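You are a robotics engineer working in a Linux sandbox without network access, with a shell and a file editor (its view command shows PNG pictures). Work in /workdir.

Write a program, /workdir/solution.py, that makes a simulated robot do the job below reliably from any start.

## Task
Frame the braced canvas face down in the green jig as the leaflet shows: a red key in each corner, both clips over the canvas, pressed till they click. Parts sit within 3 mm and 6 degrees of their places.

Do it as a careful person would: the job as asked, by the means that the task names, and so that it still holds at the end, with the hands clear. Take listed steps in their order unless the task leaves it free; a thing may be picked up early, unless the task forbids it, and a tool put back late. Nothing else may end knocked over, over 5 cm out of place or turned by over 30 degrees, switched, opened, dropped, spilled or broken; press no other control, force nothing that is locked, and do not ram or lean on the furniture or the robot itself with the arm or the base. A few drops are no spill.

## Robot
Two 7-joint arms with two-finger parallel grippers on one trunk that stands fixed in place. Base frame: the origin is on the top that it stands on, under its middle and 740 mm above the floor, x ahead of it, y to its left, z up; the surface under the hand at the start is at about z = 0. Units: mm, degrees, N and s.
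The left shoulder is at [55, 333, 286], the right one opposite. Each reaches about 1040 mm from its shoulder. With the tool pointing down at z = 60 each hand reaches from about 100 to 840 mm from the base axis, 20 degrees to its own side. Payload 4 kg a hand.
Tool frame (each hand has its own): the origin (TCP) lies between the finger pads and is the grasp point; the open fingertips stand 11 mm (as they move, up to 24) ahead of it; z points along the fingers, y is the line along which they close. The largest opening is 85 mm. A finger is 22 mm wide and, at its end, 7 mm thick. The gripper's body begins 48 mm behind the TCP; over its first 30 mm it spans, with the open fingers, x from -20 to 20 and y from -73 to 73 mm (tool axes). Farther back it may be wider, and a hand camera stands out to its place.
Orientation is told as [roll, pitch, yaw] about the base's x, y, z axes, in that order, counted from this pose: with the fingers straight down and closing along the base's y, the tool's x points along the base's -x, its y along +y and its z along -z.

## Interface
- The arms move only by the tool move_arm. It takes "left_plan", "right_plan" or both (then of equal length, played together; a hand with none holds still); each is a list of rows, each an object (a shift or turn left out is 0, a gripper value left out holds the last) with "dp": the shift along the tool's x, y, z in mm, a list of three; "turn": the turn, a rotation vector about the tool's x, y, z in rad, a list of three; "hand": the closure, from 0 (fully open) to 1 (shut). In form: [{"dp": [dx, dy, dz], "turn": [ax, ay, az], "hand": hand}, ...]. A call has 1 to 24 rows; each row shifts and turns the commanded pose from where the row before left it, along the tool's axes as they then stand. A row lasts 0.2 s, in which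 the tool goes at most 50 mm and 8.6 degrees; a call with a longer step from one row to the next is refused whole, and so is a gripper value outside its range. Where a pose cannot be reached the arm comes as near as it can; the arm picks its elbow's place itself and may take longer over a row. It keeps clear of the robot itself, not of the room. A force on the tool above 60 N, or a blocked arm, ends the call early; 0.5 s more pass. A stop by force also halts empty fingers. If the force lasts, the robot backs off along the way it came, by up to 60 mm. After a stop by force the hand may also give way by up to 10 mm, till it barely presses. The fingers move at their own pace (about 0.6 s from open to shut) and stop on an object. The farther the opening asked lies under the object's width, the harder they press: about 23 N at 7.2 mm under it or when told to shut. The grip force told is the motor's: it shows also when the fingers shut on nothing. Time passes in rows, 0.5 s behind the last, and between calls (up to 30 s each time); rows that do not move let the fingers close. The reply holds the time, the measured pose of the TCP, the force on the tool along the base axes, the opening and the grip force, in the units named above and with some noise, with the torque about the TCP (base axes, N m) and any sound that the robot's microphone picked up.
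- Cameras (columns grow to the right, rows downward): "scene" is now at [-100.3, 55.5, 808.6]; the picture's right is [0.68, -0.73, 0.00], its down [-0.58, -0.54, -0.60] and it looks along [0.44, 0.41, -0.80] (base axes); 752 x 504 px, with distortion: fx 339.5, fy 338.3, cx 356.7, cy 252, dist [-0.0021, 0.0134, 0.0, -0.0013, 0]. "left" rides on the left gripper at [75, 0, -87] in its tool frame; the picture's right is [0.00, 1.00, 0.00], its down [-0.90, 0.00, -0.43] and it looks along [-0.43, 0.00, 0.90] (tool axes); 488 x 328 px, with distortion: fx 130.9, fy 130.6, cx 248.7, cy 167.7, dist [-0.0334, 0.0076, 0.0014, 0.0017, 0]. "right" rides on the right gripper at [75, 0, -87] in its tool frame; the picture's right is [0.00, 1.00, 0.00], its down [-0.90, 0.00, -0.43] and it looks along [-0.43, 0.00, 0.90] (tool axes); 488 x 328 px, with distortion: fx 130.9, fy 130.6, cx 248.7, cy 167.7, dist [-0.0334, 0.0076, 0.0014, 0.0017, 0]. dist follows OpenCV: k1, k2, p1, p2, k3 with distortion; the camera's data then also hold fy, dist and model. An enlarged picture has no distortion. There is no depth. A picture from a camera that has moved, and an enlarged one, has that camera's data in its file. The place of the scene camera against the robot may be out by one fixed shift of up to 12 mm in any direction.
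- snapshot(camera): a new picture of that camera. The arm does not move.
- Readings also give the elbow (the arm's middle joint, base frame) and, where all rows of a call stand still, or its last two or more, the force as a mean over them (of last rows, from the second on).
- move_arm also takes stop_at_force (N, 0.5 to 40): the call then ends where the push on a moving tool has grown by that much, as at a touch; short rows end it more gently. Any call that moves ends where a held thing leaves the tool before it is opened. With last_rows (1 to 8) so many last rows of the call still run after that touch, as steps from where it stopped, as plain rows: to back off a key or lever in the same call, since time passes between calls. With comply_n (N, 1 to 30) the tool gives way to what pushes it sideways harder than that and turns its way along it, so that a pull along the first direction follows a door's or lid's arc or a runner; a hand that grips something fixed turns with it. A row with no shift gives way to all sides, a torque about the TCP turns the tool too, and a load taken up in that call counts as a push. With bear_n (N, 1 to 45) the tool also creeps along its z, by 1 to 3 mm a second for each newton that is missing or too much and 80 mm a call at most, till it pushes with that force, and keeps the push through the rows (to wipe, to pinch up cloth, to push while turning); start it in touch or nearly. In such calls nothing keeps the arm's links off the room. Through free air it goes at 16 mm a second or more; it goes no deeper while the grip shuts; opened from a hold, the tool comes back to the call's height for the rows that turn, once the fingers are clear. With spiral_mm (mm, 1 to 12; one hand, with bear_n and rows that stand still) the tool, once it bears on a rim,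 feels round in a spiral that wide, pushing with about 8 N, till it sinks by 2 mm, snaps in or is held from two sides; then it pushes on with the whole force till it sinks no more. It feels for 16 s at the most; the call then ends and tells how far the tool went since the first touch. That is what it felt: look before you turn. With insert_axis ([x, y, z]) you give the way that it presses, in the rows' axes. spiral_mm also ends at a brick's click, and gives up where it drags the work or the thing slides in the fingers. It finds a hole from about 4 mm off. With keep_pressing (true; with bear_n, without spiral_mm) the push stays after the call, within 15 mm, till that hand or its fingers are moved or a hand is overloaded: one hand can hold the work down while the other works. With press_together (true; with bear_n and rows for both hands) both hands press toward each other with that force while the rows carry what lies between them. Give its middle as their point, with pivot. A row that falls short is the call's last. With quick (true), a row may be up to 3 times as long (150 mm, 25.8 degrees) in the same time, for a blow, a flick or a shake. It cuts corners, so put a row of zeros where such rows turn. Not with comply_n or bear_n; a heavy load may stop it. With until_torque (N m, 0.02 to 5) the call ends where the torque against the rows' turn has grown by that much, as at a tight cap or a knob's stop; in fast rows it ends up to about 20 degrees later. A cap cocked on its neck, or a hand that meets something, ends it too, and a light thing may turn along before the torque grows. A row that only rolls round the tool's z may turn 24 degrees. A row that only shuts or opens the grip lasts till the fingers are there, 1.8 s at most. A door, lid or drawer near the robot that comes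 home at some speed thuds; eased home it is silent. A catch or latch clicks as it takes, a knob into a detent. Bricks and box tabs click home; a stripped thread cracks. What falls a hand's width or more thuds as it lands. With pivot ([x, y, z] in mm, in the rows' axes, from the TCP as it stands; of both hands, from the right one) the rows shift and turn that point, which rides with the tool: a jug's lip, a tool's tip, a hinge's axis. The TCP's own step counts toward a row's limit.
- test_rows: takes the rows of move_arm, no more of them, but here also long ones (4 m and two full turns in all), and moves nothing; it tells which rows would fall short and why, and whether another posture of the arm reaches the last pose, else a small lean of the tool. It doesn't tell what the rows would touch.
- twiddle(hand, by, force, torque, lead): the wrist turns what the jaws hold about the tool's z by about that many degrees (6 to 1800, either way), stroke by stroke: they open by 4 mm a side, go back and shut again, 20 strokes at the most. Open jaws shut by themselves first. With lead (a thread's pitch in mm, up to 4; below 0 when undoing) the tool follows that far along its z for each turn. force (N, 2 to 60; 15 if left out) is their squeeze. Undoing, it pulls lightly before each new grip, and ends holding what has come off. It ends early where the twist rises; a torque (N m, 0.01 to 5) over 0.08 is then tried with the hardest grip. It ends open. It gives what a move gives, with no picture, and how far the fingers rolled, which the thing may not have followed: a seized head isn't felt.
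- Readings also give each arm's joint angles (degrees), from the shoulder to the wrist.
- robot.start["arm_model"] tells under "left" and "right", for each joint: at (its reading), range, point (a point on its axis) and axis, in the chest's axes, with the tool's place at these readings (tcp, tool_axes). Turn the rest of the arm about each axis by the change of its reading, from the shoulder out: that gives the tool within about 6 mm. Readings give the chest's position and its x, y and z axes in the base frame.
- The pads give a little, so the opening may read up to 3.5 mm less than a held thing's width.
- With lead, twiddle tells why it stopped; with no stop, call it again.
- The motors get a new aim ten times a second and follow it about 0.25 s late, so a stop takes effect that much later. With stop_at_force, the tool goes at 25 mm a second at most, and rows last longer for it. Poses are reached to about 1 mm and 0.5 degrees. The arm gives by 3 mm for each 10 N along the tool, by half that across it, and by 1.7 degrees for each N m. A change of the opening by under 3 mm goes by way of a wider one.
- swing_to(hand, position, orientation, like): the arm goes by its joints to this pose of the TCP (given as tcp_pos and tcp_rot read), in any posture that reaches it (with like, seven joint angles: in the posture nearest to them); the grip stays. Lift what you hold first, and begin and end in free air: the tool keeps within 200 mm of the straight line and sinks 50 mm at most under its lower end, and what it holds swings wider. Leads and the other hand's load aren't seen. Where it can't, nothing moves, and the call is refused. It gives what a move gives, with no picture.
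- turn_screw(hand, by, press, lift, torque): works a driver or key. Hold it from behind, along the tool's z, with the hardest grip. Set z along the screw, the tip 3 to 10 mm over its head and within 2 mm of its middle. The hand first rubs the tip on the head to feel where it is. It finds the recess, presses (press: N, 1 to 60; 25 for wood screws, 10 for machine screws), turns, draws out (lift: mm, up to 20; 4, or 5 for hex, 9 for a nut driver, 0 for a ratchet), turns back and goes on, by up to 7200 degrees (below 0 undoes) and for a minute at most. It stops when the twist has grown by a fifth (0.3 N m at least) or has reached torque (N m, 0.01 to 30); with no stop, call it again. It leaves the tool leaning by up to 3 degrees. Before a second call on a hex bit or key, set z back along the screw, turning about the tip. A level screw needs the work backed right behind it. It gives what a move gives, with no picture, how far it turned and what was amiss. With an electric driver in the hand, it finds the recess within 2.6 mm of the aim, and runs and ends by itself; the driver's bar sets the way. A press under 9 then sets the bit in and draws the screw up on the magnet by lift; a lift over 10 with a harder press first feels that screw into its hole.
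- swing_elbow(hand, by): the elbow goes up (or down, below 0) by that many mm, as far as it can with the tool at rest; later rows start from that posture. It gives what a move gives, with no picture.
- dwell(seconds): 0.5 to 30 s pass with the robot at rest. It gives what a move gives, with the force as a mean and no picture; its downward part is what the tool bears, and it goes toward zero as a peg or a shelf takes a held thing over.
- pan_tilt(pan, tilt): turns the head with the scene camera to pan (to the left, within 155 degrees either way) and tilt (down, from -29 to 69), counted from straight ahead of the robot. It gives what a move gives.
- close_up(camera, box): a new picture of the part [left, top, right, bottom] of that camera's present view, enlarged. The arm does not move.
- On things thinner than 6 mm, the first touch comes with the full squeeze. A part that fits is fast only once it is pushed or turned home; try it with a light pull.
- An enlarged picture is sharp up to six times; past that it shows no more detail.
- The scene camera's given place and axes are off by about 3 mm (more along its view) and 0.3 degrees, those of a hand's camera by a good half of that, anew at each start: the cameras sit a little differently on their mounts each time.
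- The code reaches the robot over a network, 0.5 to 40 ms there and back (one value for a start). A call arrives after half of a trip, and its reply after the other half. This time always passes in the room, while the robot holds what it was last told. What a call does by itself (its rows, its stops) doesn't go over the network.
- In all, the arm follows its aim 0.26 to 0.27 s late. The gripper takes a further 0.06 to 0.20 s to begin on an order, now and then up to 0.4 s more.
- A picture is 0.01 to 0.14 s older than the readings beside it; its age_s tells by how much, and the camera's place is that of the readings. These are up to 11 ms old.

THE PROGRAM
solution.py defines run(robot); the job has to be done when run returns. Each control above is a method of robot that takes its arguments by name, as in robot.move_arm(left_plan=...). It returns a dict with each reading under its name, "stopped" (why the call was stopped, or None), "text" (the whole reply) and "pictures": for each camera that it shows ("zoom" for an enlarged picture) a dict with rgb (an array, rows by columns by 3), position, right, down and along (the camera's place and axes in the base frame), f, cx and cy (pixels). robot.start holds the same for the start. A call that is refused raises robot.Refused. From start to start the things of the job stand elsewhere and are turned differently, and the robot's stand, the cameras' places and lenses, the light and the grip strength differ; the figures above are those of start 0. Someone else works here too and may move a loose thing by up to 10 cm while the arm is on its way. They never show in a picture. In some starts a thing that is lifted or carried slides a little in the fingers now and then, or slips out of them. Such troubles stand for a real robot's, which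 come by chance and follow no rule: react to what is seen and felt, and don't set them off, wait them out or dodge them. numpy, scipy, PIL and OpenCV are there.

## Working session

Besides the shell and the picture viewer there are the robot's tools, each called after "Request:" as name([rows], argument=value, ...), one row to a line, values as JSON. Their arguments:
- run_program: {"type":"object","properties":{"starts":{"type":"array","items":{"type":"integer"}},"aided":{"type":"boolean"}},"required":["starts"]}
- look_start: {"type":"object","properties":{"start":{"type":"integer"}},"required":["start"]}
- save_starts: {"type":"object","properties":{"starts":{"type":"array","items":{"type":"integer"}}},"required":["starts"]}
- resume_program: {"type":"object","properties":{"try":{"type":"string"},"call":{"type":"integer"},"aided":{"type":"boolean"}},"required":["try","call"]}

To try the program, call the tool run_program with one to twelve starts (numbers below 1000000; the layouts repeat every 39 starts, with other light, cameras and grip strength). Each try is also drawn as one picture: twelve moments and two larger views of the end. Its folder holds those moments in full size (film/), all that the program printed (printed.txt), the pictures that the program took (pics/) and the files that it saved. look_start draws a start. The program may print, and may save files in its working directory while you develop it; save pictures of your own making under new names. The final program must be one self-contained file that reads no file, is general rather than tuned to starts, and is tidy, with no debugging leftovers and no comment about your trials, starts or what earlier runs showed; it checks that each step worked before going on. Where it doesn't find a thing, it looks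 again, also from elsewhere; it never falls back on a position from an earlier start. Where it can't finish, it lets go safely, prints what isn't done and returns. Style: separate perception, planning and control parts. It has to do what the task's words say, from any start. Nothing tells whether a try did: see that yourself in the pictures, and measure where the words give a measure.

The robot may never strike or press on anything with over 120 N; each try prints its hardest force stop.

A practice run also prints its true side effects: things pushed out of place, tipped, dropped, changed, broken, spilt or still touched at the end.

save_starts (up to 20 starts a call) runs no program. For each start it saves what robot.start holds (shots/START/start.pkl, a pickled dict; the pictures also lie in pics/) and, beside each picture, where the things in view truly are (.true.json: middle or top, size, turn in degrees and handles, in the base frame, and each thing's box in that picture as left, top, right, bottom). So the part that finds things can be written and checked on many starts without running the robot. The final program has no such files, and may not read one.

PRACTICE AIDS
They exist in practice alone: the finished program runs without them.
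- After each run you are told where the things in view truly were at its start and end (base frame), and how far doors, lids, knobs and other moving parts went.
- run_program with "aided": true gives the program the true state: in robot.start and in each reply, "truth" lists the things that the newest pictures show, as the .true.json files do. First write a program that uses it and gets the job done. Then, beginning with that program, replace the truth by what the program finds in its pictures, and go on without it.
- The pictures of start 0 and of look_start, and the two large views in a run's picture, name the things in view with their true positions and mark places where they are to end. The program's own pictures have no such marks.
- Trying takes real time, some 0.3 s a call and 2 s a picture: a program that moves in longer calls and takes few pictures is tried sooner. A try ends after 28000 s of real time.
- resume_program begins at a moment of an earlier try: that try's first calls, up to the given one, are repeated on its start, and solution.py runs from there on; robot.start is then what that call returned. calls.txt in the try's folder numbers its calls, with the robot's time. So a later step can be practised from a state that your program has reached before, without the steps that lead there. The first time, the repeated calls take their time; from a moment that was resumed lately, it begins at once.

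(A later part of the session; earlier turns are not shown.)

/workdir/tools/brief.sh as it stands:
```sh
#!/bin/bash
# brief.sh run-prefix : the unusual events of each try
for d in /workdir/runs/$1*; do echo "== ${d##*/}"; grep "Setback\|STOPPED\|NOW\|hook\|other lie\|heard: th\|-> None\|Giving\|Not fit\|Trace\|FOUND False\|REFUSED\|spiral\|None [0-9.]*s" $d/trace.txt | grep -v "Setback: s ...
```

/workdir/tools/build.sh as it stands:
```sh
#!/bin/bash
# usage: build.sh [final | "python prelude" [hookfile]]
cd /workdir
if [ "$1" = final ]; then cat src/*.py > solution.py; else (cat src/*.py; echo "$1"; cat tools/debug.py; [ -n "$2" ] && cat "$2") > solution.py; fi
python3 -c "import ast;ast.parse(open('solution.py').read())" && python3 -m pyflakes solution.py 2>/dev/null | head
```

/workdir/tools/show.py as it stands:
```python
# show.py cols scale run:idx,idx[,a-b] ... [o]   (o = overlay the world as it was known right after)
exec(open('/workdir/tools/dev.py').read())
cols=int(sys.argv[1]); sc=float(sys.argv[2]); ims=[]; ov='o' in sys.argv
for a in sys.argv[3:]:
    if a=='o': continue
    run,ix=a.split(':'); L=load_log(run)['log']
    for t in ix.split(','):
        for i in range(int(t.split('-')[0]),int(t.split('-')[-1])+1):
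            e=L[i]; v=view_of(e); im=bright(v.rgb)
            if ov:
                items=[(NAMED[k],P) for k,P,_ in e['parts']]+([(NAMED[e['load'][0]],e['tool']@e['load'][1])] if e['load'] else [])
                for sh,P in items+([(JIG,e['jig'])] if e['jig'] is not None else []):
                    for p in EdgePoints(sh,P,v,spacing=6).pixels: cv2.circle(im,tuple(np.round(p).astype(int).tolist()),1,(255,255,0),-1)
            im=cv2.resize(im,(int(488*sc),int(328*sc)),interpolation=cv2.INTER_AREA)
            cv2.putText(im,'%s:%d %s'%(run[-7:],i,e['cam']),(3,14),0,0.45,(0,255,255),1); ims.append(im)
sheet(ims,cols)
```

View /workdir/runs/038_start64/film.png

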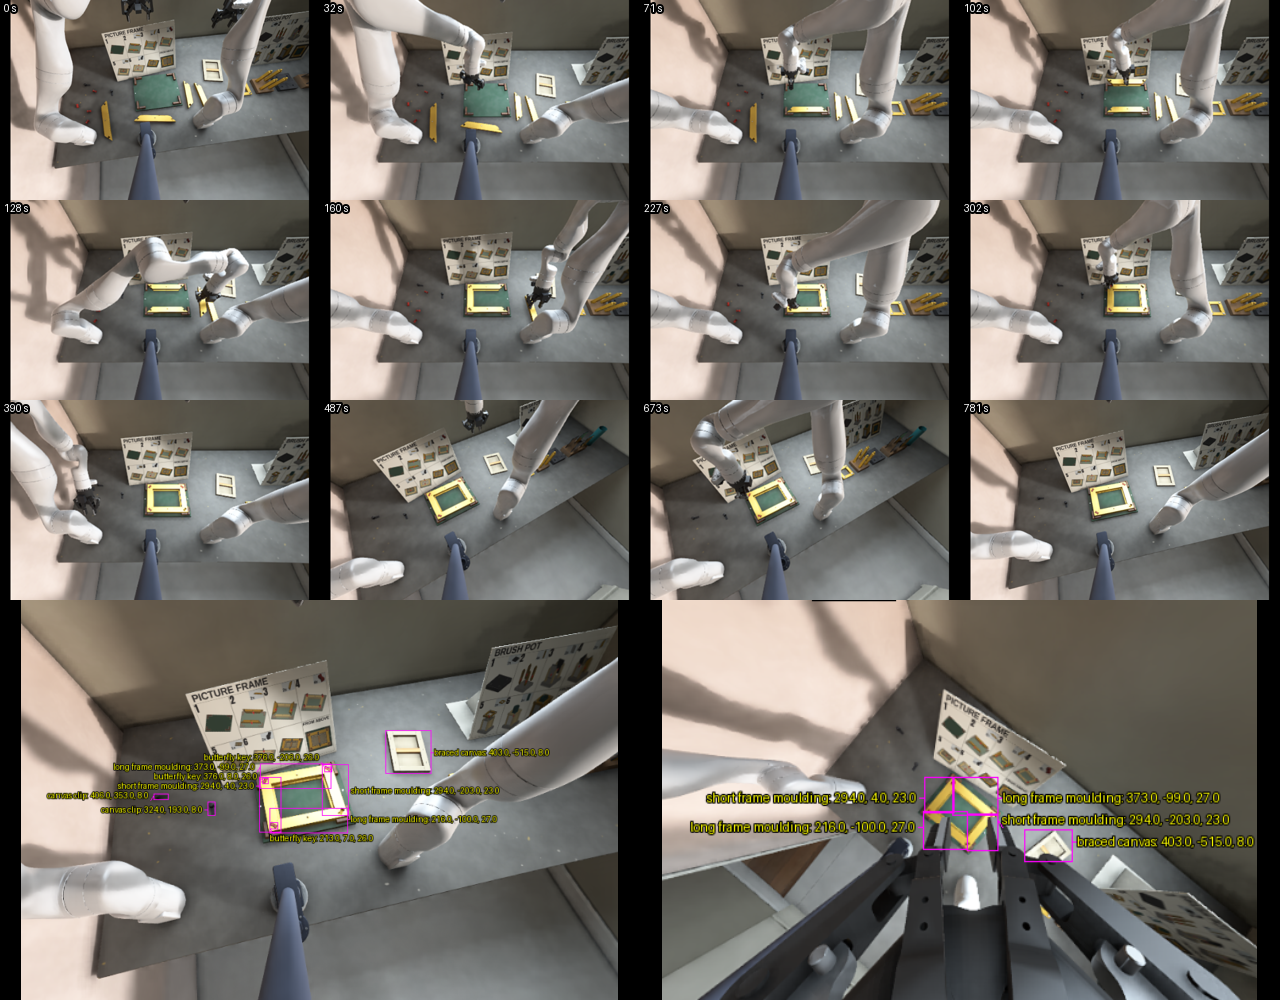

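```bash
cd /workdir; python3 tools/show.py 3 1 038_start64:84-92; cat src/50_kinematics.py
```

```text
# ======================================================================================
# Planning, part 1: the arms' kinematics and bodies
# ======================================================================================

TOOL_DOWN = np.diag([-1.0, 1.0, -1.0, 1.0])     # fingers straight down, closing along y
TURN_WEIGHT = 300.0                             # mm that count as much as one radian

# Balls that cover an arm: the joint whose frame carries it (7 is the tool), its place, its radius.
ARM_BALLS = np.array(
    [(1, 0, y, z, 50) for y, z in ((-40, 0), (40, 0), (-28, 70), (28, 70))] + [(1, 0, 0, 140, 56)]
    + [(2, 0, 0, z, 52) for z in (0, 70)] + [(2, 0, y, 140, 48) for y in (-22, 22)]
    + [(3, 0, y, 0, 50) for y in (-32, 32)]
    + [(3, 0, 0, 70, 58), (3, 0, 0, 140, 46), (4, 0, 0, 0, 42), (4, 0, 0, 55, 46)]
    + [(5, 0, y, 0, 42) for y in (-22, 22)] + [(5, 0, 0, 55, 48), (6, 0, 0, 0, 42)]
    + [(7, 0, 0, -160, 46), (7, 55, 0, -155, 36), (7, 0, 0, -110, 46), (7, 72, 0, -100, 32)]
    + [(7, 0, y, -62, 36) for y in (-38, 0, 38)], float)
SHOULDER, ELBOW, FOREARM, HAND, PALM = 2, 9, 11, 19, 23     # where these end or begin among the balls
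CAMERA_MOUNT = camera_pose({"position": (75, 0, -87), "right": (0, 1, 0),
                            "down": (-0.9024, 0, -0.431), "along": (-0.431, 0, 0.9024)})

# What carries the head: a drum, a plate and a pole; and all that with the head itself.
STAND = Balls.joined([Balls.along((0, 0, 10), (0, 0, 50), 54), Balls.along((18, 0, 95), (-110, 0, 95), 42),
                      Balls.along((0, 0, 100), (-130, 0, 660), 24)])
MAST = Balls.joined([STAND, Balls([(-145, 0, 780)], 110)])


def tool_pose(position, roll_pitch_yaw):
    """The pose that a reading of the robot tells."""
    return rigid(position, Rotation.from_euler("xyz", roll_pitch_yaw, degrees=True).as_rotvec()) @ TOOL_DOWN


def roll_pitch_yaw(pose):
    return Rotation.from_matrix((pose @ TOOL_DOWN)[:3, :3]).as_euler("xyz", degrees=True).tolist()


def spins(axis, angles):
    """A stack of rotations about y (axis 1) or z (axis 2)."""
    i, j = (2, 0) if axis == 1 else (0, 1)
    turns = np.zeros((len(angles), 3, 3))
    turns[:, axis, axis] = 1
    turns[:, i, i] = turns[:, j, j] = np.cos(angles)
    turns[:, j, i] = np.sin(angles)
    turns[:, i, j] = -turns[:, j, i]
    return turns


class Chain:
    """One arm. With all joints at zero it stands upright, its axes along z and y in turn."""

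    def __init__(self, model, chest):
        pose, points, axes = rigid(chest), [], []
        for axis, point, reading in zip(unit(np.array(model["axis"])), np.array(model["point"]), model["at"]):
            points.append(apply(pose, point))
            axes.append(pose[:3, :3] @ axis)
            pose = pose @ rigid(point, -reading * DEG * axis) @ rigid(-point)
        self.points = np.vstack(points + [apply(pose, model["tcp"])])
        self.signs = np.round(np.sum(axes, 1))
        self.tool_axes = np.round(pose[:3, :3] @ np.transpose(model["tool_axes"]))
        self.low, self.high = np.transpose(model["range"]) * DEG
        self.shoulder = np.r_[self.points[0, :2], self.points[1, 2]]
        self.upper, self.fore, self.hand = np.diff(self.points[[1, 3, 5, 7], 2])
        self.refused = []       # tool poses that the robot would not go to

    def frames(self, postures):
        """The poses of the seven joints and of the tool, for each posture."""
        postures = np.atleast_2d(postures) * self.signs
        frames = np.tile(np.eye(4), (len(postures), 8, 1, 1))
        turn, place = np.eye(3), self.points[0]
        for j in range(7):
            turn = turn @ spins(2 - j % 2, postures[:, j])
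            frames[:, j, :3, :3], frames[:, j, :3, 3] = turn, place
            place = place + turn @ (self.points[j + 1] - self.points[j])
        frames[:, 7, :3, :3], frames[:, 7, :3, 3] = turn @ self.tool_axes, place
        return frames

    def tools(self, postures):
        return self.frames(postures)[:, 7]

    def settle(self, postures, poses, rounds=4):
        """The nearest postures that give the tool poses, and how far each one misses."""
        for last in range(rounds, -1, -1):
            frames = self.frames(postures)
            tools = frames[:, 7]
            turn = Rotation.from_matrix(poses[..., :3, :3] @ tools[:, :3, :3].transpose(0, 2, 1))
            miss = np.c_[poses[..., :3, 3] - tools[:, :3, 3], TURN_WEIGHT * turn.as_rotvec()]
            if not last:
                return postures, norm(miss)
            axes = np.stack([frames[:, j, :3, 2 - j % 2] * self.signs[j] for j in range(7)], 1)
            levers = tools[:, None, :3, 3] - frames[:, :7, :3, 3]
            rates = np.concatenate([np.cross(axes, levers), TURN_WEIGHT * axes], 2)
            gain = np.linalg.solve(rates.transpose(0, 2, 1) @ rates + 4 * np.eye(6), miss[..., None])
            postures = postures + (rates @ gain)[..., 0].clip(-0.4, 0.4)

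    def within_range(self, postures, margin=2 * DEG):
        return np.all((postures > self.low + margin) & (postures < self.high - margin), -1)

    def postures(self, pose, rolls=np.arange(-75, 76, 15) * DEG):
        """Postures that give the tool pose, for several rolls of the upper arm."""
        wrist = place_of(pose) - self.hand * pose[:3, 2] - self.shoulder
        cosine = (wrist @ wrist - self.upper ** 2 - self.fore ** 2) / (2 * self.upper * self.fore)
        if not np.cos(self.high[3]) < cosine < 0.995:
            return np.zeros((0, 7))
        out = self.fore * np.sqrt(1 - cosine ** 2)
        rolls = rolls[np.abs(out * np.sin(rolls)) < 0.95 * norm(wrist[:2])]
        aside = out * np.sin(rolls)
        ahead = np.sqrt(wrist[:2] @ wrist[:2] - aside ** 2)
        arm = [np.arctan2(wrist[1], wrist[0]) - np.arctan2(aside, ahead),
               np.arctan2(ahead, wrist[2]) - np.arctan2(out * np.cos(rolls), self.upper + self.fore * cosine),
               rolls, np.full(len(rolls), np.arccos(cosine))]
        forearm = spins(2, arm[0]) @ spins(1, arm[1]) @ spins(2, arm[2]) @ spins(1, arm[3])
        rest = forearm.transpose(0, 2, 1) @ pose[:3, :3] @ self.tool_axes.T
        guesses = np.column_stack(arm + [np.arctan2(rest[:, 1, 2], rest[:, 0, 2]), np.arccos(rest[:, 2, 2].clip(-1, 1)),
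                                         np.arctan2(rest[:, 2, 1], -rest[:, 2, 0])])
        postures, miss = self.settle(guesses * self.signs, pose, 3)
        postures = wrap(postures)
        return postures[(miss < 1) & self.within_range(postures)]

    def balls(self, postures, in_tool=np.zeros((0, 4))):
        """Centres (posture, ball, 3) and radii of the arm's balls and of further ones that the tool carries."""
        table = np.vstack([ARM_BALLS, np.c_[np.full(len(in_tool), 7), in_tool]])
        frames = self.frames(postures)[:, table[:, 0].astype(int)]
        return np.einsum("nbij,bj->nbi", frames[..., :3, :3], table[:, 1:4]) + frames[..., :3, 3], table[:, 4]

    def column(self):
        """The part of the arm that stays in place."""
        return Balls.along(self.shoulder * [1, 1, 0], self.shoulder - [0, 0, 40], 50)

    def is_refused(self, pose):
        return any(np.all(np.less(gap_between(pose, other), (6, 8 * DEG))) for other in self.refused)

    def body(self, posture, opening=FULL_OPENING, with_hand=True):
        centres, radii = self.balls(posture, finger_balls(opening))
        end = None if with_hand else HAND
        return Balls.joined([Balls(centres[0, :end], radii[:end]), self.column()])


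def finger_balls(opening):
    inner = opening / 2
    return np.array([(0, s * y, z, radius) for s in (-1, 1) for y, z, radius in
                     ((inner + 12, -25, 25), (inner + 6, fingertip(opening) - 13, 14))])
```

View /workdir/view/a.png

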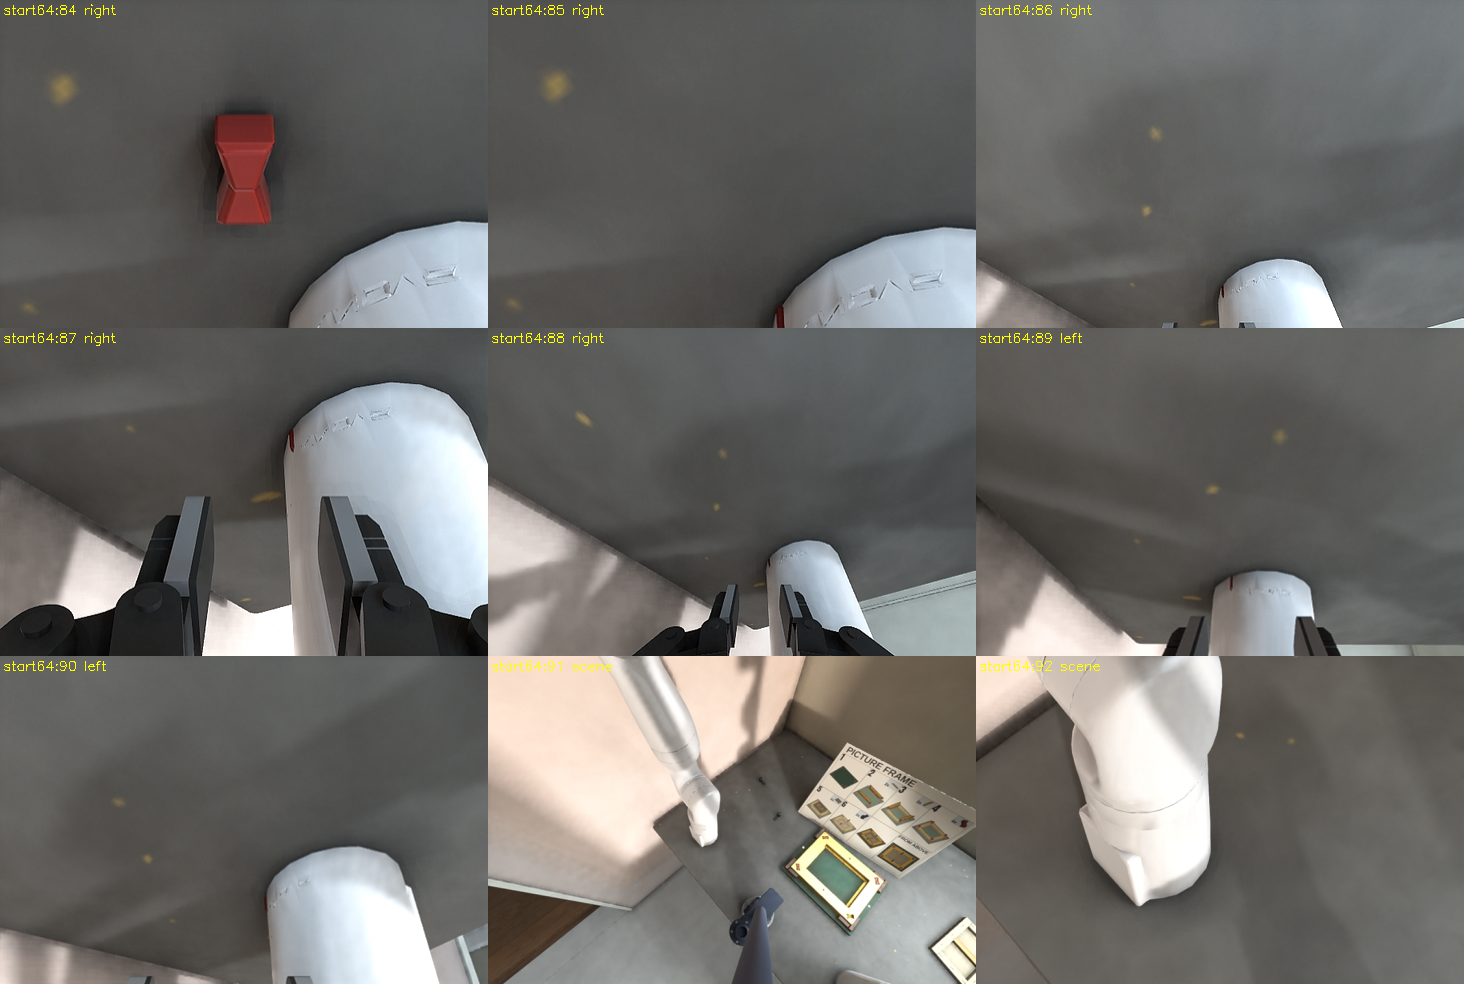

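```bash
cd /workdir; tools/build.sh "LIMIT=2000"; python3 tools/unused.py; awk 'length>120' src/*.py | head
```

```text
unused ['_']
undefined {'refusal', 'trouble'}
long functions [('identify', 27), ('calibrate', 28), ('search', 27)]
```

Request:
run_program(starts=[273,274,275,276,277,278,279,280,281,282,283,284], aided=true)

```text
start 273: the program ran to its end; ended at 499 s after 350 calls; force stops 0; side effects: none; picture: runs/039_start273/film.png
truly, at the start (base frame, mm): long frame moulding middle [237.0, 597.0, 15.0], turned -11.0 degrees; butterfly key middle [481.0, 654.0, 8.0], turned 114.0 degrees; short frame moulding middle [171.0, 206.0, 11.0], turned 172.0 degrees; butterfly key middle [323.0, 882.0, 8.0], turned -179.0 degrees; long frame moulding middle [503.0, 825.0, 15.0], turned -118.0 degrees; butterfly key middle [522.0, 615.0, 8.0], turned 102.0 degrees; short frame moulding middle [312.0, 133.0, 11.0], turned 178.0 degrees; butterfly key middle [454.0, 591.0, 8.0], turned -89.0 degrees; braced canvas middle [307.0, -17.0, 8.0], turned 165.0 degrees; canvas clip middle [339.0, 763.0, 8.0], turned 146.0 degrees; canvas clip middle [128.0, 690.0, 8.0], turned 46.0 degrees; square pot rim middle [230.0, -163.0, 9.0], turned -90.0 degrees; grooved post middle [264.0, -269.0, 79.0], turned 180.0 degrees; grooved post middle [206.0, -269.0, 79.0], turned 180.0 degrees; grooved post middle [264.0, -327.0, 79.0], turned 180.0 degrees
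truly, at the end (base frame, mm): long frame moulding middle [216.0, 400.0, 27.0], turned -90.0 degrees; short frame moulding middle [295.0, 296.0, 23.0], turned 0.0 degrees; butterfly key middle [377.0, 507.0, 26.0], turned 135.0 degrees; long frame moulding middle [373.0, 400.0, 27.0], turned 90.0 degrees; butterfly key middle [213.0, 293.0, 26.0], turned 137.0 degrees; short frame moulding middle [295.0, 504.0, 23.0], turned -180.0 degrees; butterfly key middle [376.0, 293.0, 26.0], turned -135.0 degrees; braced canvas middle [295.0, 400.0, 26.0], turned -90.0 degrees; canvas clip middle [227.0, 400.0, 42.0], turned -90.0 degrees; canvas clip middle [362.0, 400.0, 42.0], turned 90.0 degrees
[ 497|348] The frame is finished.
[ 499|350] END verdict worst 1.2 mm 2.1 deg dz 0.5 not there or unseen: []
[ 499|350] END real 1012 cpu 56 pics 155 fitted 11

start 274: the program ran to its end; ended at 441 s after 309 calls; force stops 0; side effects: none; picture: runs/039_start274/film.png
truly, at the start (base frame, mm): long frame moulding middle [332.0, 108.0, 15.0], turned 170.0 degrees; butterfly key middle [429.0, 322.0, 8.0], turned 14.0 degrees; short frame moulding middle [122.0, -72.0, 11.0], turned 101.0 degrees; butterfly key middle [162.0, 102.0, 8.0], turned 146.0 degrees; long frame moulding middle [316.0, 232.0, 15.0], turned 7.0 degrees; butterfly key middle [268.0, 366.0, 8.0], turned 55.0 degrees; short frame moulding middle [319.0, -301.0, 11.0], turned -39.0 degrees; butterfly key middle [158.0, 62.0, 8.0], turned -48.0 degrees; braced canvas middle [202.0, -521.0, 8.0], turned -8.0 degrees; canvas clip middle [218.0, 351.0, 8.0], turned 144.0 degrees; canvas clip middle [325.0, 404.0, 8.0], turned -76.0 degrees; picture frame leaflet middle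 [574.0, -93.0, 133.0], turned -90.0 degrees
truly, at the end (base frame, mm): long frame moulding middle [374.0, -100.0, 27.0], turned 90.0 degrees; butterfly key middle [213.0, -207.0, 26.0], turned -45.0 degrees; short frame moulding middle [296.0, 4.0, 23.0], turned 180.0 degrees; butterfly key middle [378.0, 7.0, 26.0], turned 135.0 degrees; long frame moulding middle [217.0, -100.0, 27.0], turned -90.0 degrees; butterfly key middle [214.0, 8.0, 26.0], turned 45.0 degrees; short frame moulding middle [295.0, -203.0, 23.0], turned 0.0 degrees; butterfly key middle [377.0, -207.0, 26.0], turned 44.0 degrees; braced canvas middle [296.0, -99.0, 26.0], turned 90.0 degrees; canvas clip middle [363.0, -100.0, 42.0], turned 91.0 degrees; canvas clip middle [228.0, -100.0, 42.0], turned -91.0 degrees
[ 440|307] The frame is finished.
[ 441|309] END verdict worst 1.7 mm 1.2 deg dz 0.5 not there or unseen: []
[ 441|309] END real 889 cpu 47 pics 128 fitted 11

start 275: the program ran to its end; ended at 451 s after 332 calls; force stops 0; side effects: none; picture: runs/039_start275/film.png
truly, at the start (base frame, mm): long frame moulding middle [311.0, 500.0, 15.0], turned 2.0 degrees; butterfly key middle [511.0, 729.0, 8.0], turned -85.0 degrees; short frame moulding middle [154.0, 140.0, 11.0], turned 143.0 degrees; butterfly key middle [379.0, 606.0, 8.0], turned 24.0 degrees; long frame moulding middle [106.0, 612.0, 15.0], turned 166.0 degrees; butterfly key middle [132.0, 517.0, 8.0], turned -126.0 degrees; short frame moulding middle [275.0, 16.0, 11.0], turned 180.0 degrees; butterfly key middle [320.0, 793.0, 8.0], turned 57.0 degrees; braced canvas middle [259.0, -100.0, 8.0], turned -9.0 degrees; canvas clip middle [482.0, 575.0, 8.0], turned -170.0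 degrees; canvas clip middle [277.0, 654.0, 8.0], turned 62.0 degrees; picture frame leaflet middle [563.0, 298.0, 133.0], turned -93.0 degrees
truly, at the end (base frame, mm): long frame moulding middle [218.0, 301.0, 27.0], turned -90.0 degrees; butterfly key middle [378.0, 192.0, 26.0], turned -135.0 degrees; short frame moulding middle [296.0, 404.0, 23.0], turned 180.0 degrees; long frame moulding middle [374.0, 299.0, 27.0], turned 90.0 degrees; butterfly key middle [214.0, 193.0, 26.0], turned 132.0 degrees; short frame moulding middle [296.0, 196.0, 23.0], turned 0.0 degrees; butterfly key middle [215.0, 407.0, 26.0], turned 45.0 degrees; braced canvas middle [295.0, 300.0, 26.0], turned 90.0 degrees; canvas clip middle [229.0, 300.0, 42.0], turned -90.0 degrees; canvas clip middle [363.0, 299.0, 42.0], turned 90.0 degrees
[ 449|330] The frame is finished.
[ 451|332] END verdict worst 1.1 mm 2.8 deg dz 0.5 not there or unseen: []
[ 451|332] END real 950 cpu 60 pics 141 fitted 11

start 276: the program ran to its end; ended at 647 s after 398 calls; force stops 0; side effects: none; picture: runs/039_start276/film.png
truly, at the start (base frame, mm): long frame moulding middle [302.0, 198.0, 15.0], turned -14.0 degrees; butterfly key middle [265.0, 489.0, 8.0], turned 46.0 degrees; short frame moulding middle [380.0, -176.0, 11.0], turned -178.0 degrees; long frame moulding middle [300.0, 283.0, 15.0], turned 0.0 degrees; butterfly key middle [135.0, 87.0, 8.0], turned 164.0 degrees; short frame moulding middle [321.0, -249.0, 11.0], turned -174.0 degrees; butterfly key middle [297.0, 408.0, 8.0], turned 65.0 degrees; braced canvas middle [327.0, -420.0, 8.0], turned 9.0 degrees; canvas clip middle [135.0, 341.0, 8.0], turned -154.0 degrees; canvas clip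 middle [376.0, 434.0, 8.0], turned 20.0 degrees; picture frame leaflet middle [605.0, -46.0, 133.0], turned -88.0 degrees
truly, at the end (base frame, mm): long frame moulding middle [217.0, -1.0, 27.0], turned -90.0 degrees; butterfly key middle [377.0, -107.0, 26.0], turned 45.0 degrees; short frame moulding middle [295.0, -104.0, 23.0], turned 0.0 degrees; butterfly key middle [213.0, -108.0, 26.0], turned -46.0 degrees; long frame moulding middle [374.0, 0.0, 27.0], turned 90.0 degrees; butterfly key middle [378.0, 107.0, 26.0], turned 134.0 degrees; short frame moulding middle [296.0, 104.0, 23.0], turned -180.0 degrees; butterfly key middle [214.0, 107.0, 26.0], turned 45.0 degrees; braced canvas middle [295.0, 0.0, 26.0], turned 90.0 degrees; canvas clip middle [363.0, 0.0, 42.0], turned 91.0 degrees; canvas clip middle [228.0, -1.0, 42.0], turned -91.0 degrees
[ 646|396] The frame is finished.
[ 647|398] END verdict worst 1.2 mm 1.1 deg dz 0.5 not there or unseen: []
[ 647|398] END real 1267 cpu 90 pics 154 fitted 11

start 277: the program ran to its end; ended at 495 s after 341 calls; force stops 0; side effects: none; picture: runs/039_start277/film.png
truly, at the start (base frame, mm): long frame moulding middle [520.0, 351.0, 15.0], turned -65.0 degrees; butterfly key middle [474.0, 726.0, 8.0], turned -143.0 degrees; short frame moulding middle [138.0, 131.0, 11.0], turned -48.0 degrees; butterfly key middle [565.0, 477.0, 8.0], turned -41.0 degrees; long frame moulding middle [335.0, 579.0, 15.0], turned -123.0 degrees; butterfly key middle [619.0, 456.0, 8.0], turned -164.0 degrees; short frame moulding middle [155.0, 3.0, 11.0], turned 140.0 degrees; butterfly key middle [221.0, 430.0, 8.0], turned 171.0 degrees; braced canvas middle [125.0, -140.0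, 8.0], turned -39.0 degrees; canvas clip middle [190.0, 336.0, 8.0], turned -42.0 degrees; canvas clip middle [722.0, 395.0, 8.0], turned -96.0 degrees; picture frame leaflet middle [558.0, 30.0, 133.0], turned -131.0 degrees
truly, at the end (base frame, mm): long frame moulding middle [406.0, 160.0, 27.0], turned 45.0 degrees; butterfly key middle [367.0, 350.0, 26.0], turned -180.0 degrees; short frame moulding middle [276.0, 142.0, 23.0], turned -45.0 degrees; butterfly key middle [484.0, 234.0, 26.0], turned -89.0 degrees; long frame moulding middle [294.0, 272.0, 27.0], turned -135.0 degrees; butterfly key middle [332.0, 82.0, 26.0], turned 180.0 degrees; short frame moulding middle [423.0, 290.0, 23.0], turned 135.0 degrees; butterfly key middle [216.0, 197.0, 26.0], turned -91.0 degrees; braced canvas middle [350.0, 217.0, 26.0], turned 45.0 degrees; canvas clip middle [302.0, 264.0, 42.0], turned -135.0 degrees; canvas clip middle [398.0, 168.0, 42.0], turned 45.0 degrees
[ 493|339] The frame is finished.
[ 495|341] END verdict worst 1.6 mm 1.0 deg dz 0.5 not there or unseen: []
[ 495|341] END real 1020 cpu 57 pics 149 fitted 11

start 278: the program ran to its end; ended at 549 s after 380 calls; force stops 0; side effects: none; picture: runs/039_start278/film.png
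truly, at the start (base frame, mm): long frame moulding middle [365.0, 487.0, 15.0], turned 0.0 degrees; butterfly key middle [292.0, 707.0, 8.0], turned 10.0 degrees; short frame moulding middle [257.0, 107.0, 11.0], turned -1.0 degrees; butterfly key middle [310.0, 808.0, 8.0], turned -139.0 degrees; long frame moulding middle [306.0, 620.0, 15.0], turned -160.0 degrees; butterfly key middle [94.0, 604.0, 8.0], turned 168.0 degrees; short frame moulding middle [203.0, 19.0, 11.0], turned -174.0 degrees; butterfly key middle [140.0, 733.0, 8.0], turned 58.0 degrees; braced canvas middle [325.0, -121.0, 8.0], turned 6.0 degrees; canvas clip middle [76.0, 440.0, 8.0], turned -31.0 degrees; canvas clip middle [191.0, 749.0, 8.0], turned 159.0 degrees; picture frame leaflet middle [560.0, 218.0, 133.0], turned -87.0 degrees; square pot rim middle [230.0, -263.0, 9.0], turned -90.0 degrees
truly, at the end (base frame, mm): long frame moulding middle [216.0, 300.0, 27.0], turned -90.0 degrees; butterfly key middle [377.0, 406.0, 26.0], turned -45.0 degrees; short frame moulding middle [295.0, 196.0, 23.0], turned 0.0 degrees; butterfly key middle [213.0, 407.0, 26.0], turned -136.0 degrees; long frame moulding middle [373.0, 299.0, 27.0], turned 90.0 degrees; butterfly key middle [213.0, 193.0, 26.0], turned 135.0 degrees; short frame moulding middle [295.0, 403.0, 23.0], turned 180.0 degrees; butterfly key middle [376.0, 192.0, 26.0], turned -136.0 degrees; braced canvas middle [296.0, 300.0, 26.0], turned 90.0 degrees; canvas clip middle [227.0, 300.0, 42.0], turned -90.0 degrees; canvas clip middle [362.0, 299.0, 42.0], turned 90.0 degrees
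[ 547|378] The frame is finished.
[ 549|380] END verdict worst 1.2 mm 1.0 deg dz 0.5 not there or unseen: []
[ 549|380] END real 1091 cpu 92 pics 169 fitted 11

start 279: the program ran to its end; ended at 523 s after 338 calls; force stops 0; side effects: none; picture: runs/039_start279/film.png
truly, at the start (base frame, mm): long frame moulding middle [198.0, 559.0, 15.0], turned 176.0 degrees; butterfly key middle [295.0, 760.0, 8.0], turned -10.0 degrees; short frame moulding middle [177.0, 162.0, 11.0], turned 180.0 degrees; butterfly key middle [62.0, 703.0, 8.0], turned 158.0 degrees; long frame moulding middle [276.0, 677.0, 15.0], turned -16.0 degrees; butterfly key middle [48.0, 792.0, 8.0], turned -62.0 degrees; short frame moulding middle [275.0, 77.0, 11.0], turned 170.0 degrees; butterfly key middle [345.0, 795.0, 8.0], turned -134.0 degrees; braced canvas middle [265.0, -63.0, 8.0], turned -12.0 degrees; canvas clip middle [291.0, 829.0, 8.0], turned 26.0 degrees; canvas clip middle [10.0, 630.0, 8.0], turned -141.0 degrees; picture frame leaflet middle [542.0, 344.0, 133.0], turned -99.0 degrees; square pot rim middle [180.0, -213.0, 9.0], turned -90.0 degrees; grooved post middle [214.0, -319.0, 79.0], turned 180.0 degrees
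truly, at the end (base frame, mm): long frame moulding middle [324.0, 351.0, 27.0], turned 90.0 degrees; butterfly key middle [327.0, 458.0, 26.0], turned -45.0 degrees; short frame moulding middle [245.0, 247.0, 23.0], turned 0.0 degrees; butterfly key middle [164.0, 244.0, 26.0], turned 135.0 degrees; long frame moulding middle [167.0, 351.0, 27.0], turned -90.0 degrees; butterfly key middle [164.0, 458.0, 26.0], turned -135.0 degrees; short frame moulding middle [245.0, 454.0, 23.0], turned 180.0 degrees; butterfly key middle [327.0, 243.0, 26.0], turned -135.0 degrees; braced canvas middle [245.0, 351.0, 26.0], turned 90.0 degrees; canvas clip middle [313.0, 351.0, 42.0], turned 90.0 degrees; canvas clip middle [178.0, 351.0, 42.0], turned -90.0 degrees
[ 521|336] The frame is finished.
[ 523|338] END verdict worst 1.5 mm 0.2 deg dz 0.5 not there or unseen: []
[ 523|338] END real 1026 cpu 59 pics 139 fitted 11

start 280: the program ran to its end; ended at 487 s after 348 calls; force stops 0; side effects: none; picture: runs/039_start280/film.png
truly, at the start (base frame, mm): long frame moulding middle [266.0, 95.0, 15.0], turned 1.0 degrees; butterfly key middle [275.0, 329.0, 8.0], turned 109.0 degrees; short frame moulding middle [235.0, -294.0, 11.0], turned -177.0 degrees; butterfly key middle [89.0, 167.0, 8.0], turned -104.0 degrees; long frame moulding middle [307.0, 193.0, 15.0], turned -2.0 degrees; butterfly key middle [195.0, 268.0, 8.0], turned 89.0 degrees; short frame moulding middle [362.0, -390.0, 11.0], turned -7.0 degrees; butterfly key middle [353.0, 281.0, 8.0], turned -146.0 degrees; braced canvas middle [238.0, -517.0, 8.0], turned 4.0 degrees; canvas clip middle [12.0, 179.0, 8.0], turned -30.0 degrees; canvas clip middle [438.0,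 269.0, 8.0], turned 28.0 degrees; picture frame leaflet middle [587.0, -25.0, 133.0], turned -86.0 degrees; grooved post middle [264.0, -769.0, 79.0], turned 180.0 degrees; square pot rim middle [230.0, -663.0, 9.0], turned -90.0 degrees; grooved post middle [206.0, -769.0, 79.0], turned 180.0 degrees; grooved post middle [264.0, -827.0, 79.0], turned 180.0 degrees
truly, at the end (base frame, mm): long frame moulding middle [374.0, -101.0, 27.0], turned 90.0 degrees; butterfly key middle [213.0, 7.0, 26.0], turned 45.0 degrees; short frame moulding middle [295.0, 4.0, 23.0], turned -180.0 degrees; butterfly key middle [213.0, -207.0, 26.0], turned -45.0 degrees; long frame moulding middle [216.0, -100.0, 27.0], turned -90.0 degrees; butterfly key middle [377.0, -207.0, 26.0], turned 45.0 degrees; short frame moulding middle [295.0, -203.0, 23.0], turned 0.0 degrees; butterfly key middle [377.0, 7.0, 26.0], turned 134.0 degrees; braced canvas middle [295.0, -99.0, 26.0], turned 90.0 degrees; canvas clip middle [227.0, -100.0, 42.0], turned -90.0 degrees; canvas clip middle [363.0, -101.0, 42.0], turned 90.0 degrees
[ 486|346] The frame is finished.
[ 487|348] END verdict worst 1.9 mm 0.9 deg dz 0.5 not there or unseen: []
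[ 487|348] END real 1017 cpu 70 pics 156 fitted 11

start 281: the program ran to its end; ended at 493 s after 352 calls; force stops 0; side effects: none; picture: runs/039_start281/film.png
truly, at the start (base frame, mm): long frame moulding middle [300.0, 105.0, 15.0], turned 0.0 degrees; butterfly key middle [433.0, 236.0, 8.0], turned 127.0 degrees; short frame moulding middle [277.0, -293.0, 11.0], turned -173.0 degrees; butterfly key middle [442.0, 339.0, 8.0], turned 159.0 degrees; long frame moulding middle [240.0, 209.0, 15.0], turned 0.0 degrees; butterfly key middle [129.0, 281.0, 8.0], turned 30.0 degrees; short frame moulding middle [372.0, -386.0, 11.0], turned 180.0 degrees; butterfly key middle [319.0, 55.0, 8.0], turned 176.0 degrees; braced canvas middle [218.0, -523.0, 8.0], turned -1.0 degrees; canvas clip middle [224.0, 352.0, 8.0], turned 0.0 degrees; canvas clip middle [286.0, 361.0, 8.0], turned 6.0 degrees; picture frame leaflet middle [572.0, -49.0, 133.0], turned -94.0 degrees
truly, at the end (base frame, mm): long frame moulding middle [373.0, -100.0, 27.0], turned 90.0 degrees; butterfly key middle [376.0, 7.0, 26.0], turned 135.0 degrees; short frame moulding middle [296.0, -204.0, 23.0], turned 0.0 degrees; butterfly key middle [213.0, 7.0, 26.0], turned 45.0 degrees; long frame moulding middle [216.0, -101.0, 27.0], turned -90.0 degrees; butterfly key middle [214.0, -208.0, 26.0], turned 139.0 degrees; short frame moulding middle [295.0, 4.0, 23.0], turned -180.0 degrees; butterfly key middle [377.0, -207.0, 26.0], turned -134.0 degrees; braced canvas middle [294.0, -99.0, 26.0], turned 90.0 degrees; canvas clip middle [227.0, -101.0, 42.0], turned -90.0 degrees; canvas clip middle [362.0, -100.0, 42.0], turned 90.0 degrees
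[ 491|350] The frame is finished.
[ 493|352] END verdict worst 1.5 mm 3.9 deg dz 0.5 not there or unseen: []
[ 493|352] END real 1013 cpu 46 pics 147 fitted 11

start 282: the program ran to its end; ended at 709 s after 419 calls; force stops 0; side effects: none; picture: runs/039_start282/film.png
truly, at the start (base frame, mm): long frame moulding middle [194.0, 81.0, 15.0], turned 7.0 degrees; butterfly key middle [404.0, 71.0, 8.0], turned 176.0 degrees; short frame moulding middle [306.0, -280.0, 11.0], turned -4.0 degrees; butterfly key middle [94.0, 181.0, 8.0], turned 6.0 degrees; long frame moulding middle [282.0, 167.0, 15.0], turned -1.0 degrees; butterfly key middle [455.0, 253.0, 8.0], turned 57.0 degrees; short frame moulding middle [266.0, -382.0, 11.0], turned -180.0 degrees; butterfly key middle [415.0, 309.0, 8.0], turned 83.0 degrees; braced canvas middle [293.0, -506.0, 8.0], turned 173.0 degrees; canvas clip middle [-9.0, 137.0, 8.0], turned 88.0 degrees; canvas clip middle [241.0, 268.0, 8.0], turned -54.0 degrees; picture frame leaflet middle [565.0, -26.0, 133.0], turned -89.0 degrees; grooved post middle [264.0, -769.0, 79.0], turned 180.0 degrees; square pot rim middle [230.0, -663.0, 9.0], turned -90.0 degrees; grooved post middle [206.0, -769.0, 79.0], turned 180.0 degrees
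truly, at the end (base frame, mm): long frame moulding middle [374.0, -99.0, 27.0], turned 90.0 degrees; butterfly key middle [214.0, 7.0, 26.0], turned -135.0 degrees; short frame moulding middle [295.0, -204.0, 23.0], turned 0.0 degrees; butterfly key middle [378.0, 8.0, 26.0], turned 134.0 degrees; long frame moulding middle [216.0, -100.0, 27.0], turned -90.0 degrees; butterfly key middle [213.0, -207.0, 26.0], turned -45.0 degrees; short frame moulding middle [296.0, 4.0, 23.0], turned 180.0 degrees; butterfly key middle [377.0, -207.0, 26.0], turned 45.0 degrees; braced canvas middle [294.0, -100.0, 26.0], turned -90.0 degrees; canvas clip middle [363.0, -99.0, 42.0], turned 89.0 degrees; canvas clip middle [227.0, -100.0, 42.0], turned -90.0 degrees
[ 708|417] The frame is finished.
[ 709|419] END verdict worst 2.2 mm 0.9 deg dz 0.5 not there or unseen: []
[ 709|419] END real 1413 cpu 202 pics 184 fitted 11

start 283: the program ran to its end; ended at 529 s after 342 calls; force stops 0; side effects: none; picture: runs/039_start283/film.png
truly, at the start (base frame, mm): long frame moulding middle [302.0, 275.0, 15.0], turned 1.0 degrees; butterfly key middle [289.0, 159.0, 8.0], turned -154.0 degrees; short frame moulding middle [178.0, -218.0, 11.0], turned 177.0 degrees; butterfly key middle [345.0, 355.0, 8.0], turned 171.0 degrees; long frame moulding middle [340.0, 528.0, 15.0], turned -167.0 degrees; butterfly key middle [177.0, 184.0, 8.0], turned -161.0 degrees; short frame moulding middle [245.0, -293.0, 11.0], turned -176.0 degrees; butterfly key middle [495.0, 332.0, 8.0], turned -64.0 degrees; braced canvas middle [254.0, -408.0, 8.0], turned -176.0 degrees; canvas clip middle [226.0, 349.0, 8.0], turned 170.0 degrees; canvas clip middle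 [281.0, 365.0, 8.0], turned 15.0 degrees; picture frame leaflet middle [585.0, 46.0, 133.0], turned -101.0 degrees
truly, at the end (base frame, mm): long frame moulding middle [216.0, -1.0, 27.0], turned -90.0 degrees; butterfly key middle [213.0, -108.0, 26.0], turned 135.0 degrees; short frame moulding middle [295.0, 104.0, 23.0], turned -180.0 degrees; butterfly key middle [377.0, 108.0, 26.0], turned 134.0 degrees; long frame moulding middle [373.0, 0.0, 27.0], turned 90.0 degrees; butterfly key middle [213.0, 107.0, 26.0], turned -134.0 degrees; short frame moulding middle [294.0, -105.0, 23.0], turned 0.0 degrees; butterfly key middle [376.0, -107.0, 26.0], turned -135.0 degrees; braced canvas middle [295.0, 0.0, 26.0], turned -90.0 degrees; canvas clip middle [362.0, 0.0, 42.0], turned 90.0 degrees; canvas clip middle [227.0, -1.0, 42.0], turned -90.0 degrees
[ 528|340] The frame is finished.
[ 529|342] END verdict worst 1.9 mm 1.1 deg dz 0.5 not there or unseen: []
[ 529|342] END real 1053 cpu 77 pics 137 fitted 11

start 284: the program ran to its end; ended at 468 s after 316 calls; force stops 0; side effects: none; picture: runs/039_start284/film.png
truly, at the start (base frame, mm): long frame moulding middle [301.0, 105.0, 15.0], turned 173.0 degrees; butterfly key middle [214.0, 377.0, 8.0], turned -57.0 degrees; short frame moulding middle [267.0, -277.0, 11.0], turned 179.0 degrees; butterfly key middle [96.0, 128.0, 8.0], turned 114.0 degrees; long frame moulding middle [324.0, 231.0, 15.0], turned -12.0 degrees; butterfly key middle [440.0, -10.0, 8.0], turned -115.0 degrees; short frame moulding middle [265.0, -345.0, 11.0], turned -180.0 degrees; butterfly key middle [352.0, 330.0, 8.0], turned 131.0 degrees; braced canvas middle [325.0, -510.0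, 8.0], turned 173.0 degrees; canvas clip middle [259.0, 434.0, 8.0], turned -72.0 degrees; canvas clip middle [161.0, 343.0, 8.0], turned 135.0 degrees; picture frame leaflet middle [579.0, 5.0, 133.0], turned -95.0 degrees
truly, at the end (base frame, mm): long frame moulding middle [374.0, -99.0, 27.0], turned 90.0 degrees; butterfly key middle [213.0, -206.0, 26.0], turned -45.0 degrees; short frame moulding middle [295.0, -204.0, 23.0], turned 0.0 degrees; butterfly key middle [213.0, 7.0, 26.0], turned 44.0 degrees; long frame moulding middle [216.0, -100.0, 27.0], turned -90.0 degrees; butterfly key middle [377.0, -207.0, 26.0], turned -136.0 degrees; short frame moulding middle [295.0, 4.0, 23.0], turned -180.0 degrees; butterfly key middle [377.0, 7.0, 26.0], turned 136.0 degrees; braced canvas middle [295.0, -99.0, 26.0], turned -90.0 degrees; canvas clip middle [227.0, -100.0, 42.0], turned -92.0 degrees; canvas clip middle [363.0, -100.0, 42.0], turned 91.0 degrees
[ 467|314] The frame is finished.
[ 468|316] END verdict worst 1.2 mm 2.0 deg dz 0.5 not there or unseen: []
[ 468|316] END real 932 cpu 60 pics 126 fitted 11
```

```bash
cd /workdir; tools/brief.sh 039 | cut -c1-170; grep -h mount runs/039*/trace.txt | grep -o "score [0-9.]*" | sort | uniq -c; rm -rf /tmp/src_039; cp -r src /tmp/src_039
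```

```text
== 039_start273
[ 330|230] PLAN key left (522 614 0|-77.9) -> None (398 95 0|-90.1) lean -12 gc 3.2
== 039_start274
== 039_start275
[ 359|271] PLAN clip left (480 583 0|-168.8) -> None (398 -0 0|134.8) lean 0 gc 1.2
== 039_start276
[ 146|114] PLAN short m left (380 -172 0|-177.9) -> None (83 -135 0|89.9) lean 0 gc 5.0
[ 316|215] STOPPED swing_to stopped (left hand): the held thing left the tool [array([385.2, -96.6, 107.6])]
[ 343|238] PLAN key left (59 405 0|45.3) -> None (219 405 0|45.3) lean 60 gc 5.0
[ 379|244] PLAN key left (59 405 0|46.4) -> None (14 405 0|46.4) lean 60 gc 5.0
[ 403|249] PLAN key left (14 405 0|46.4) -> None (123 -135 0|-0.1) lean -36 gc 7.7
[ 518|304] STOPPED move_arm stopped in row 7 (right hand): the held thing left the tool [array([ 327.4, -420.9,  104.3])]
[ 572|351] PLAN clip left (129 351 0|-153.8) -> None (123 -135 0|134.9) lean -36 gc 8.5
== 039_start277
[ 102| 80] Setback: the fingers closed to 0 mm at a long m
[ 105| 85] Setback: a long m is not where it was seen
== 039_start278
[ 112| 75] FOUND False 10 cpu 40
[ 131| 86] STOPPED swing_to stopped (left hand): the held thing left the tool [array([312. , 539.7, 123.3])]
[ 172|117] PLAN long m left (365 482 0|-0.2) -> None (83 159 0|-135.0) lean -24 gc 2.8
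== 039_start279
[ 328|215] PLAN key left (62 703 0|-22.0) -> None (431 9 0|-90.2) lean 0 gc 0.0
== 039_start280
[  88| 62] STOPPED swing_to stopped (right hand): the held thing left the tool [array([296.5,  61.6, 106.7])]
[ 208|142] Setback: the fingers closed to 0 mm at a short m
[ 210|147] Setback: a short m is not where it was seen
[ 388|270] STOPPED move_arm stopped in row 6 (right hand): the held thing left the tool [array([ 235.1, -516.9,  104.1])]
== 039_start281
[ 250|182] STOPPED swing_to stopped (left hand): the held thing left the tool [array([442.1, 340.2, 103. ])]
[ 319|224] PLAN key right (318 55 0|-5.2) -> None (362 92 0|0.1) lean -12 gc 5.2
[ 394|274] STOPPED swing_to stopped (right hand): the held thing left the tool [array([ 348. , -324.5,   99.8])]
== 039_start282
[  65| 57] Setback: the fingers came down on something at a long m
[  68| 62] Setback: a long m is not where it was seen
[ 324|223] STOPPED move_arm stopped in row 1 (right hand): the held thing left the tool [array([375.4,   4.9, 110. ])]
[ 324|225] PLAN key right (251 42 12|73.8) -> None (363 127 0|44.9) lean 0 gc 6.5
[ 456|312] STOPPED swing_to stopped (right hand): the held thing left the tool [array([298.6,   7.6, 108.5])]
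[ 556|348] PLAN clip1 right (255 201 0|-40.4) -> None (603 327 21|0 t72) lean -12 gc 1.7
[ 595|357] STOPPED swing_to stopped (right hand): the held thing left the tool [array([576.1, 332.5, 121.7])]
[ 595|357]     heard: thud
[ 624|374] PLAN clip2 right (303 297 0|-161.7) -> None (82 -191 21|0 t72) lean -12 gc 1.7
[ 656|382] STOPPED swing_to stopped (right hand): the held thing left the tool [array([283.9, 134.1, 236.6])]
== 039_start283
[  77| 55] PLAN long m left (339 529 0|-166.9) -> None (356 488 0|-166.9) lean -12 gc 1.0
[ 112| 69] PLAN long m left (339 529 0|-166.9) -> None (356 488 0|-166.9) lean -12 gc 1.0
[ 143| 85] Setback: a long m is not where it was seen
[ 341|225] PLAN key right (288 158 0|26.2) -> None (362 -220 0|-45.1) lean 36 gc 7.7
== 039_start284
[  79| 66] STOPPED move_arm stopped in row 10 (left hand): the held thing left the tool [array([213.3, -99.5,  64.8])]
[ 278|194] PLAN key right (214 376 0|-57.4) -> None (403 124 0|-90.0) lean 0 gc 0.0
      2 score 0.85
      2 score 0.86
      1 score 0.87
     10 score 0.88
      6 score 0.89
      3 score 0.90
```

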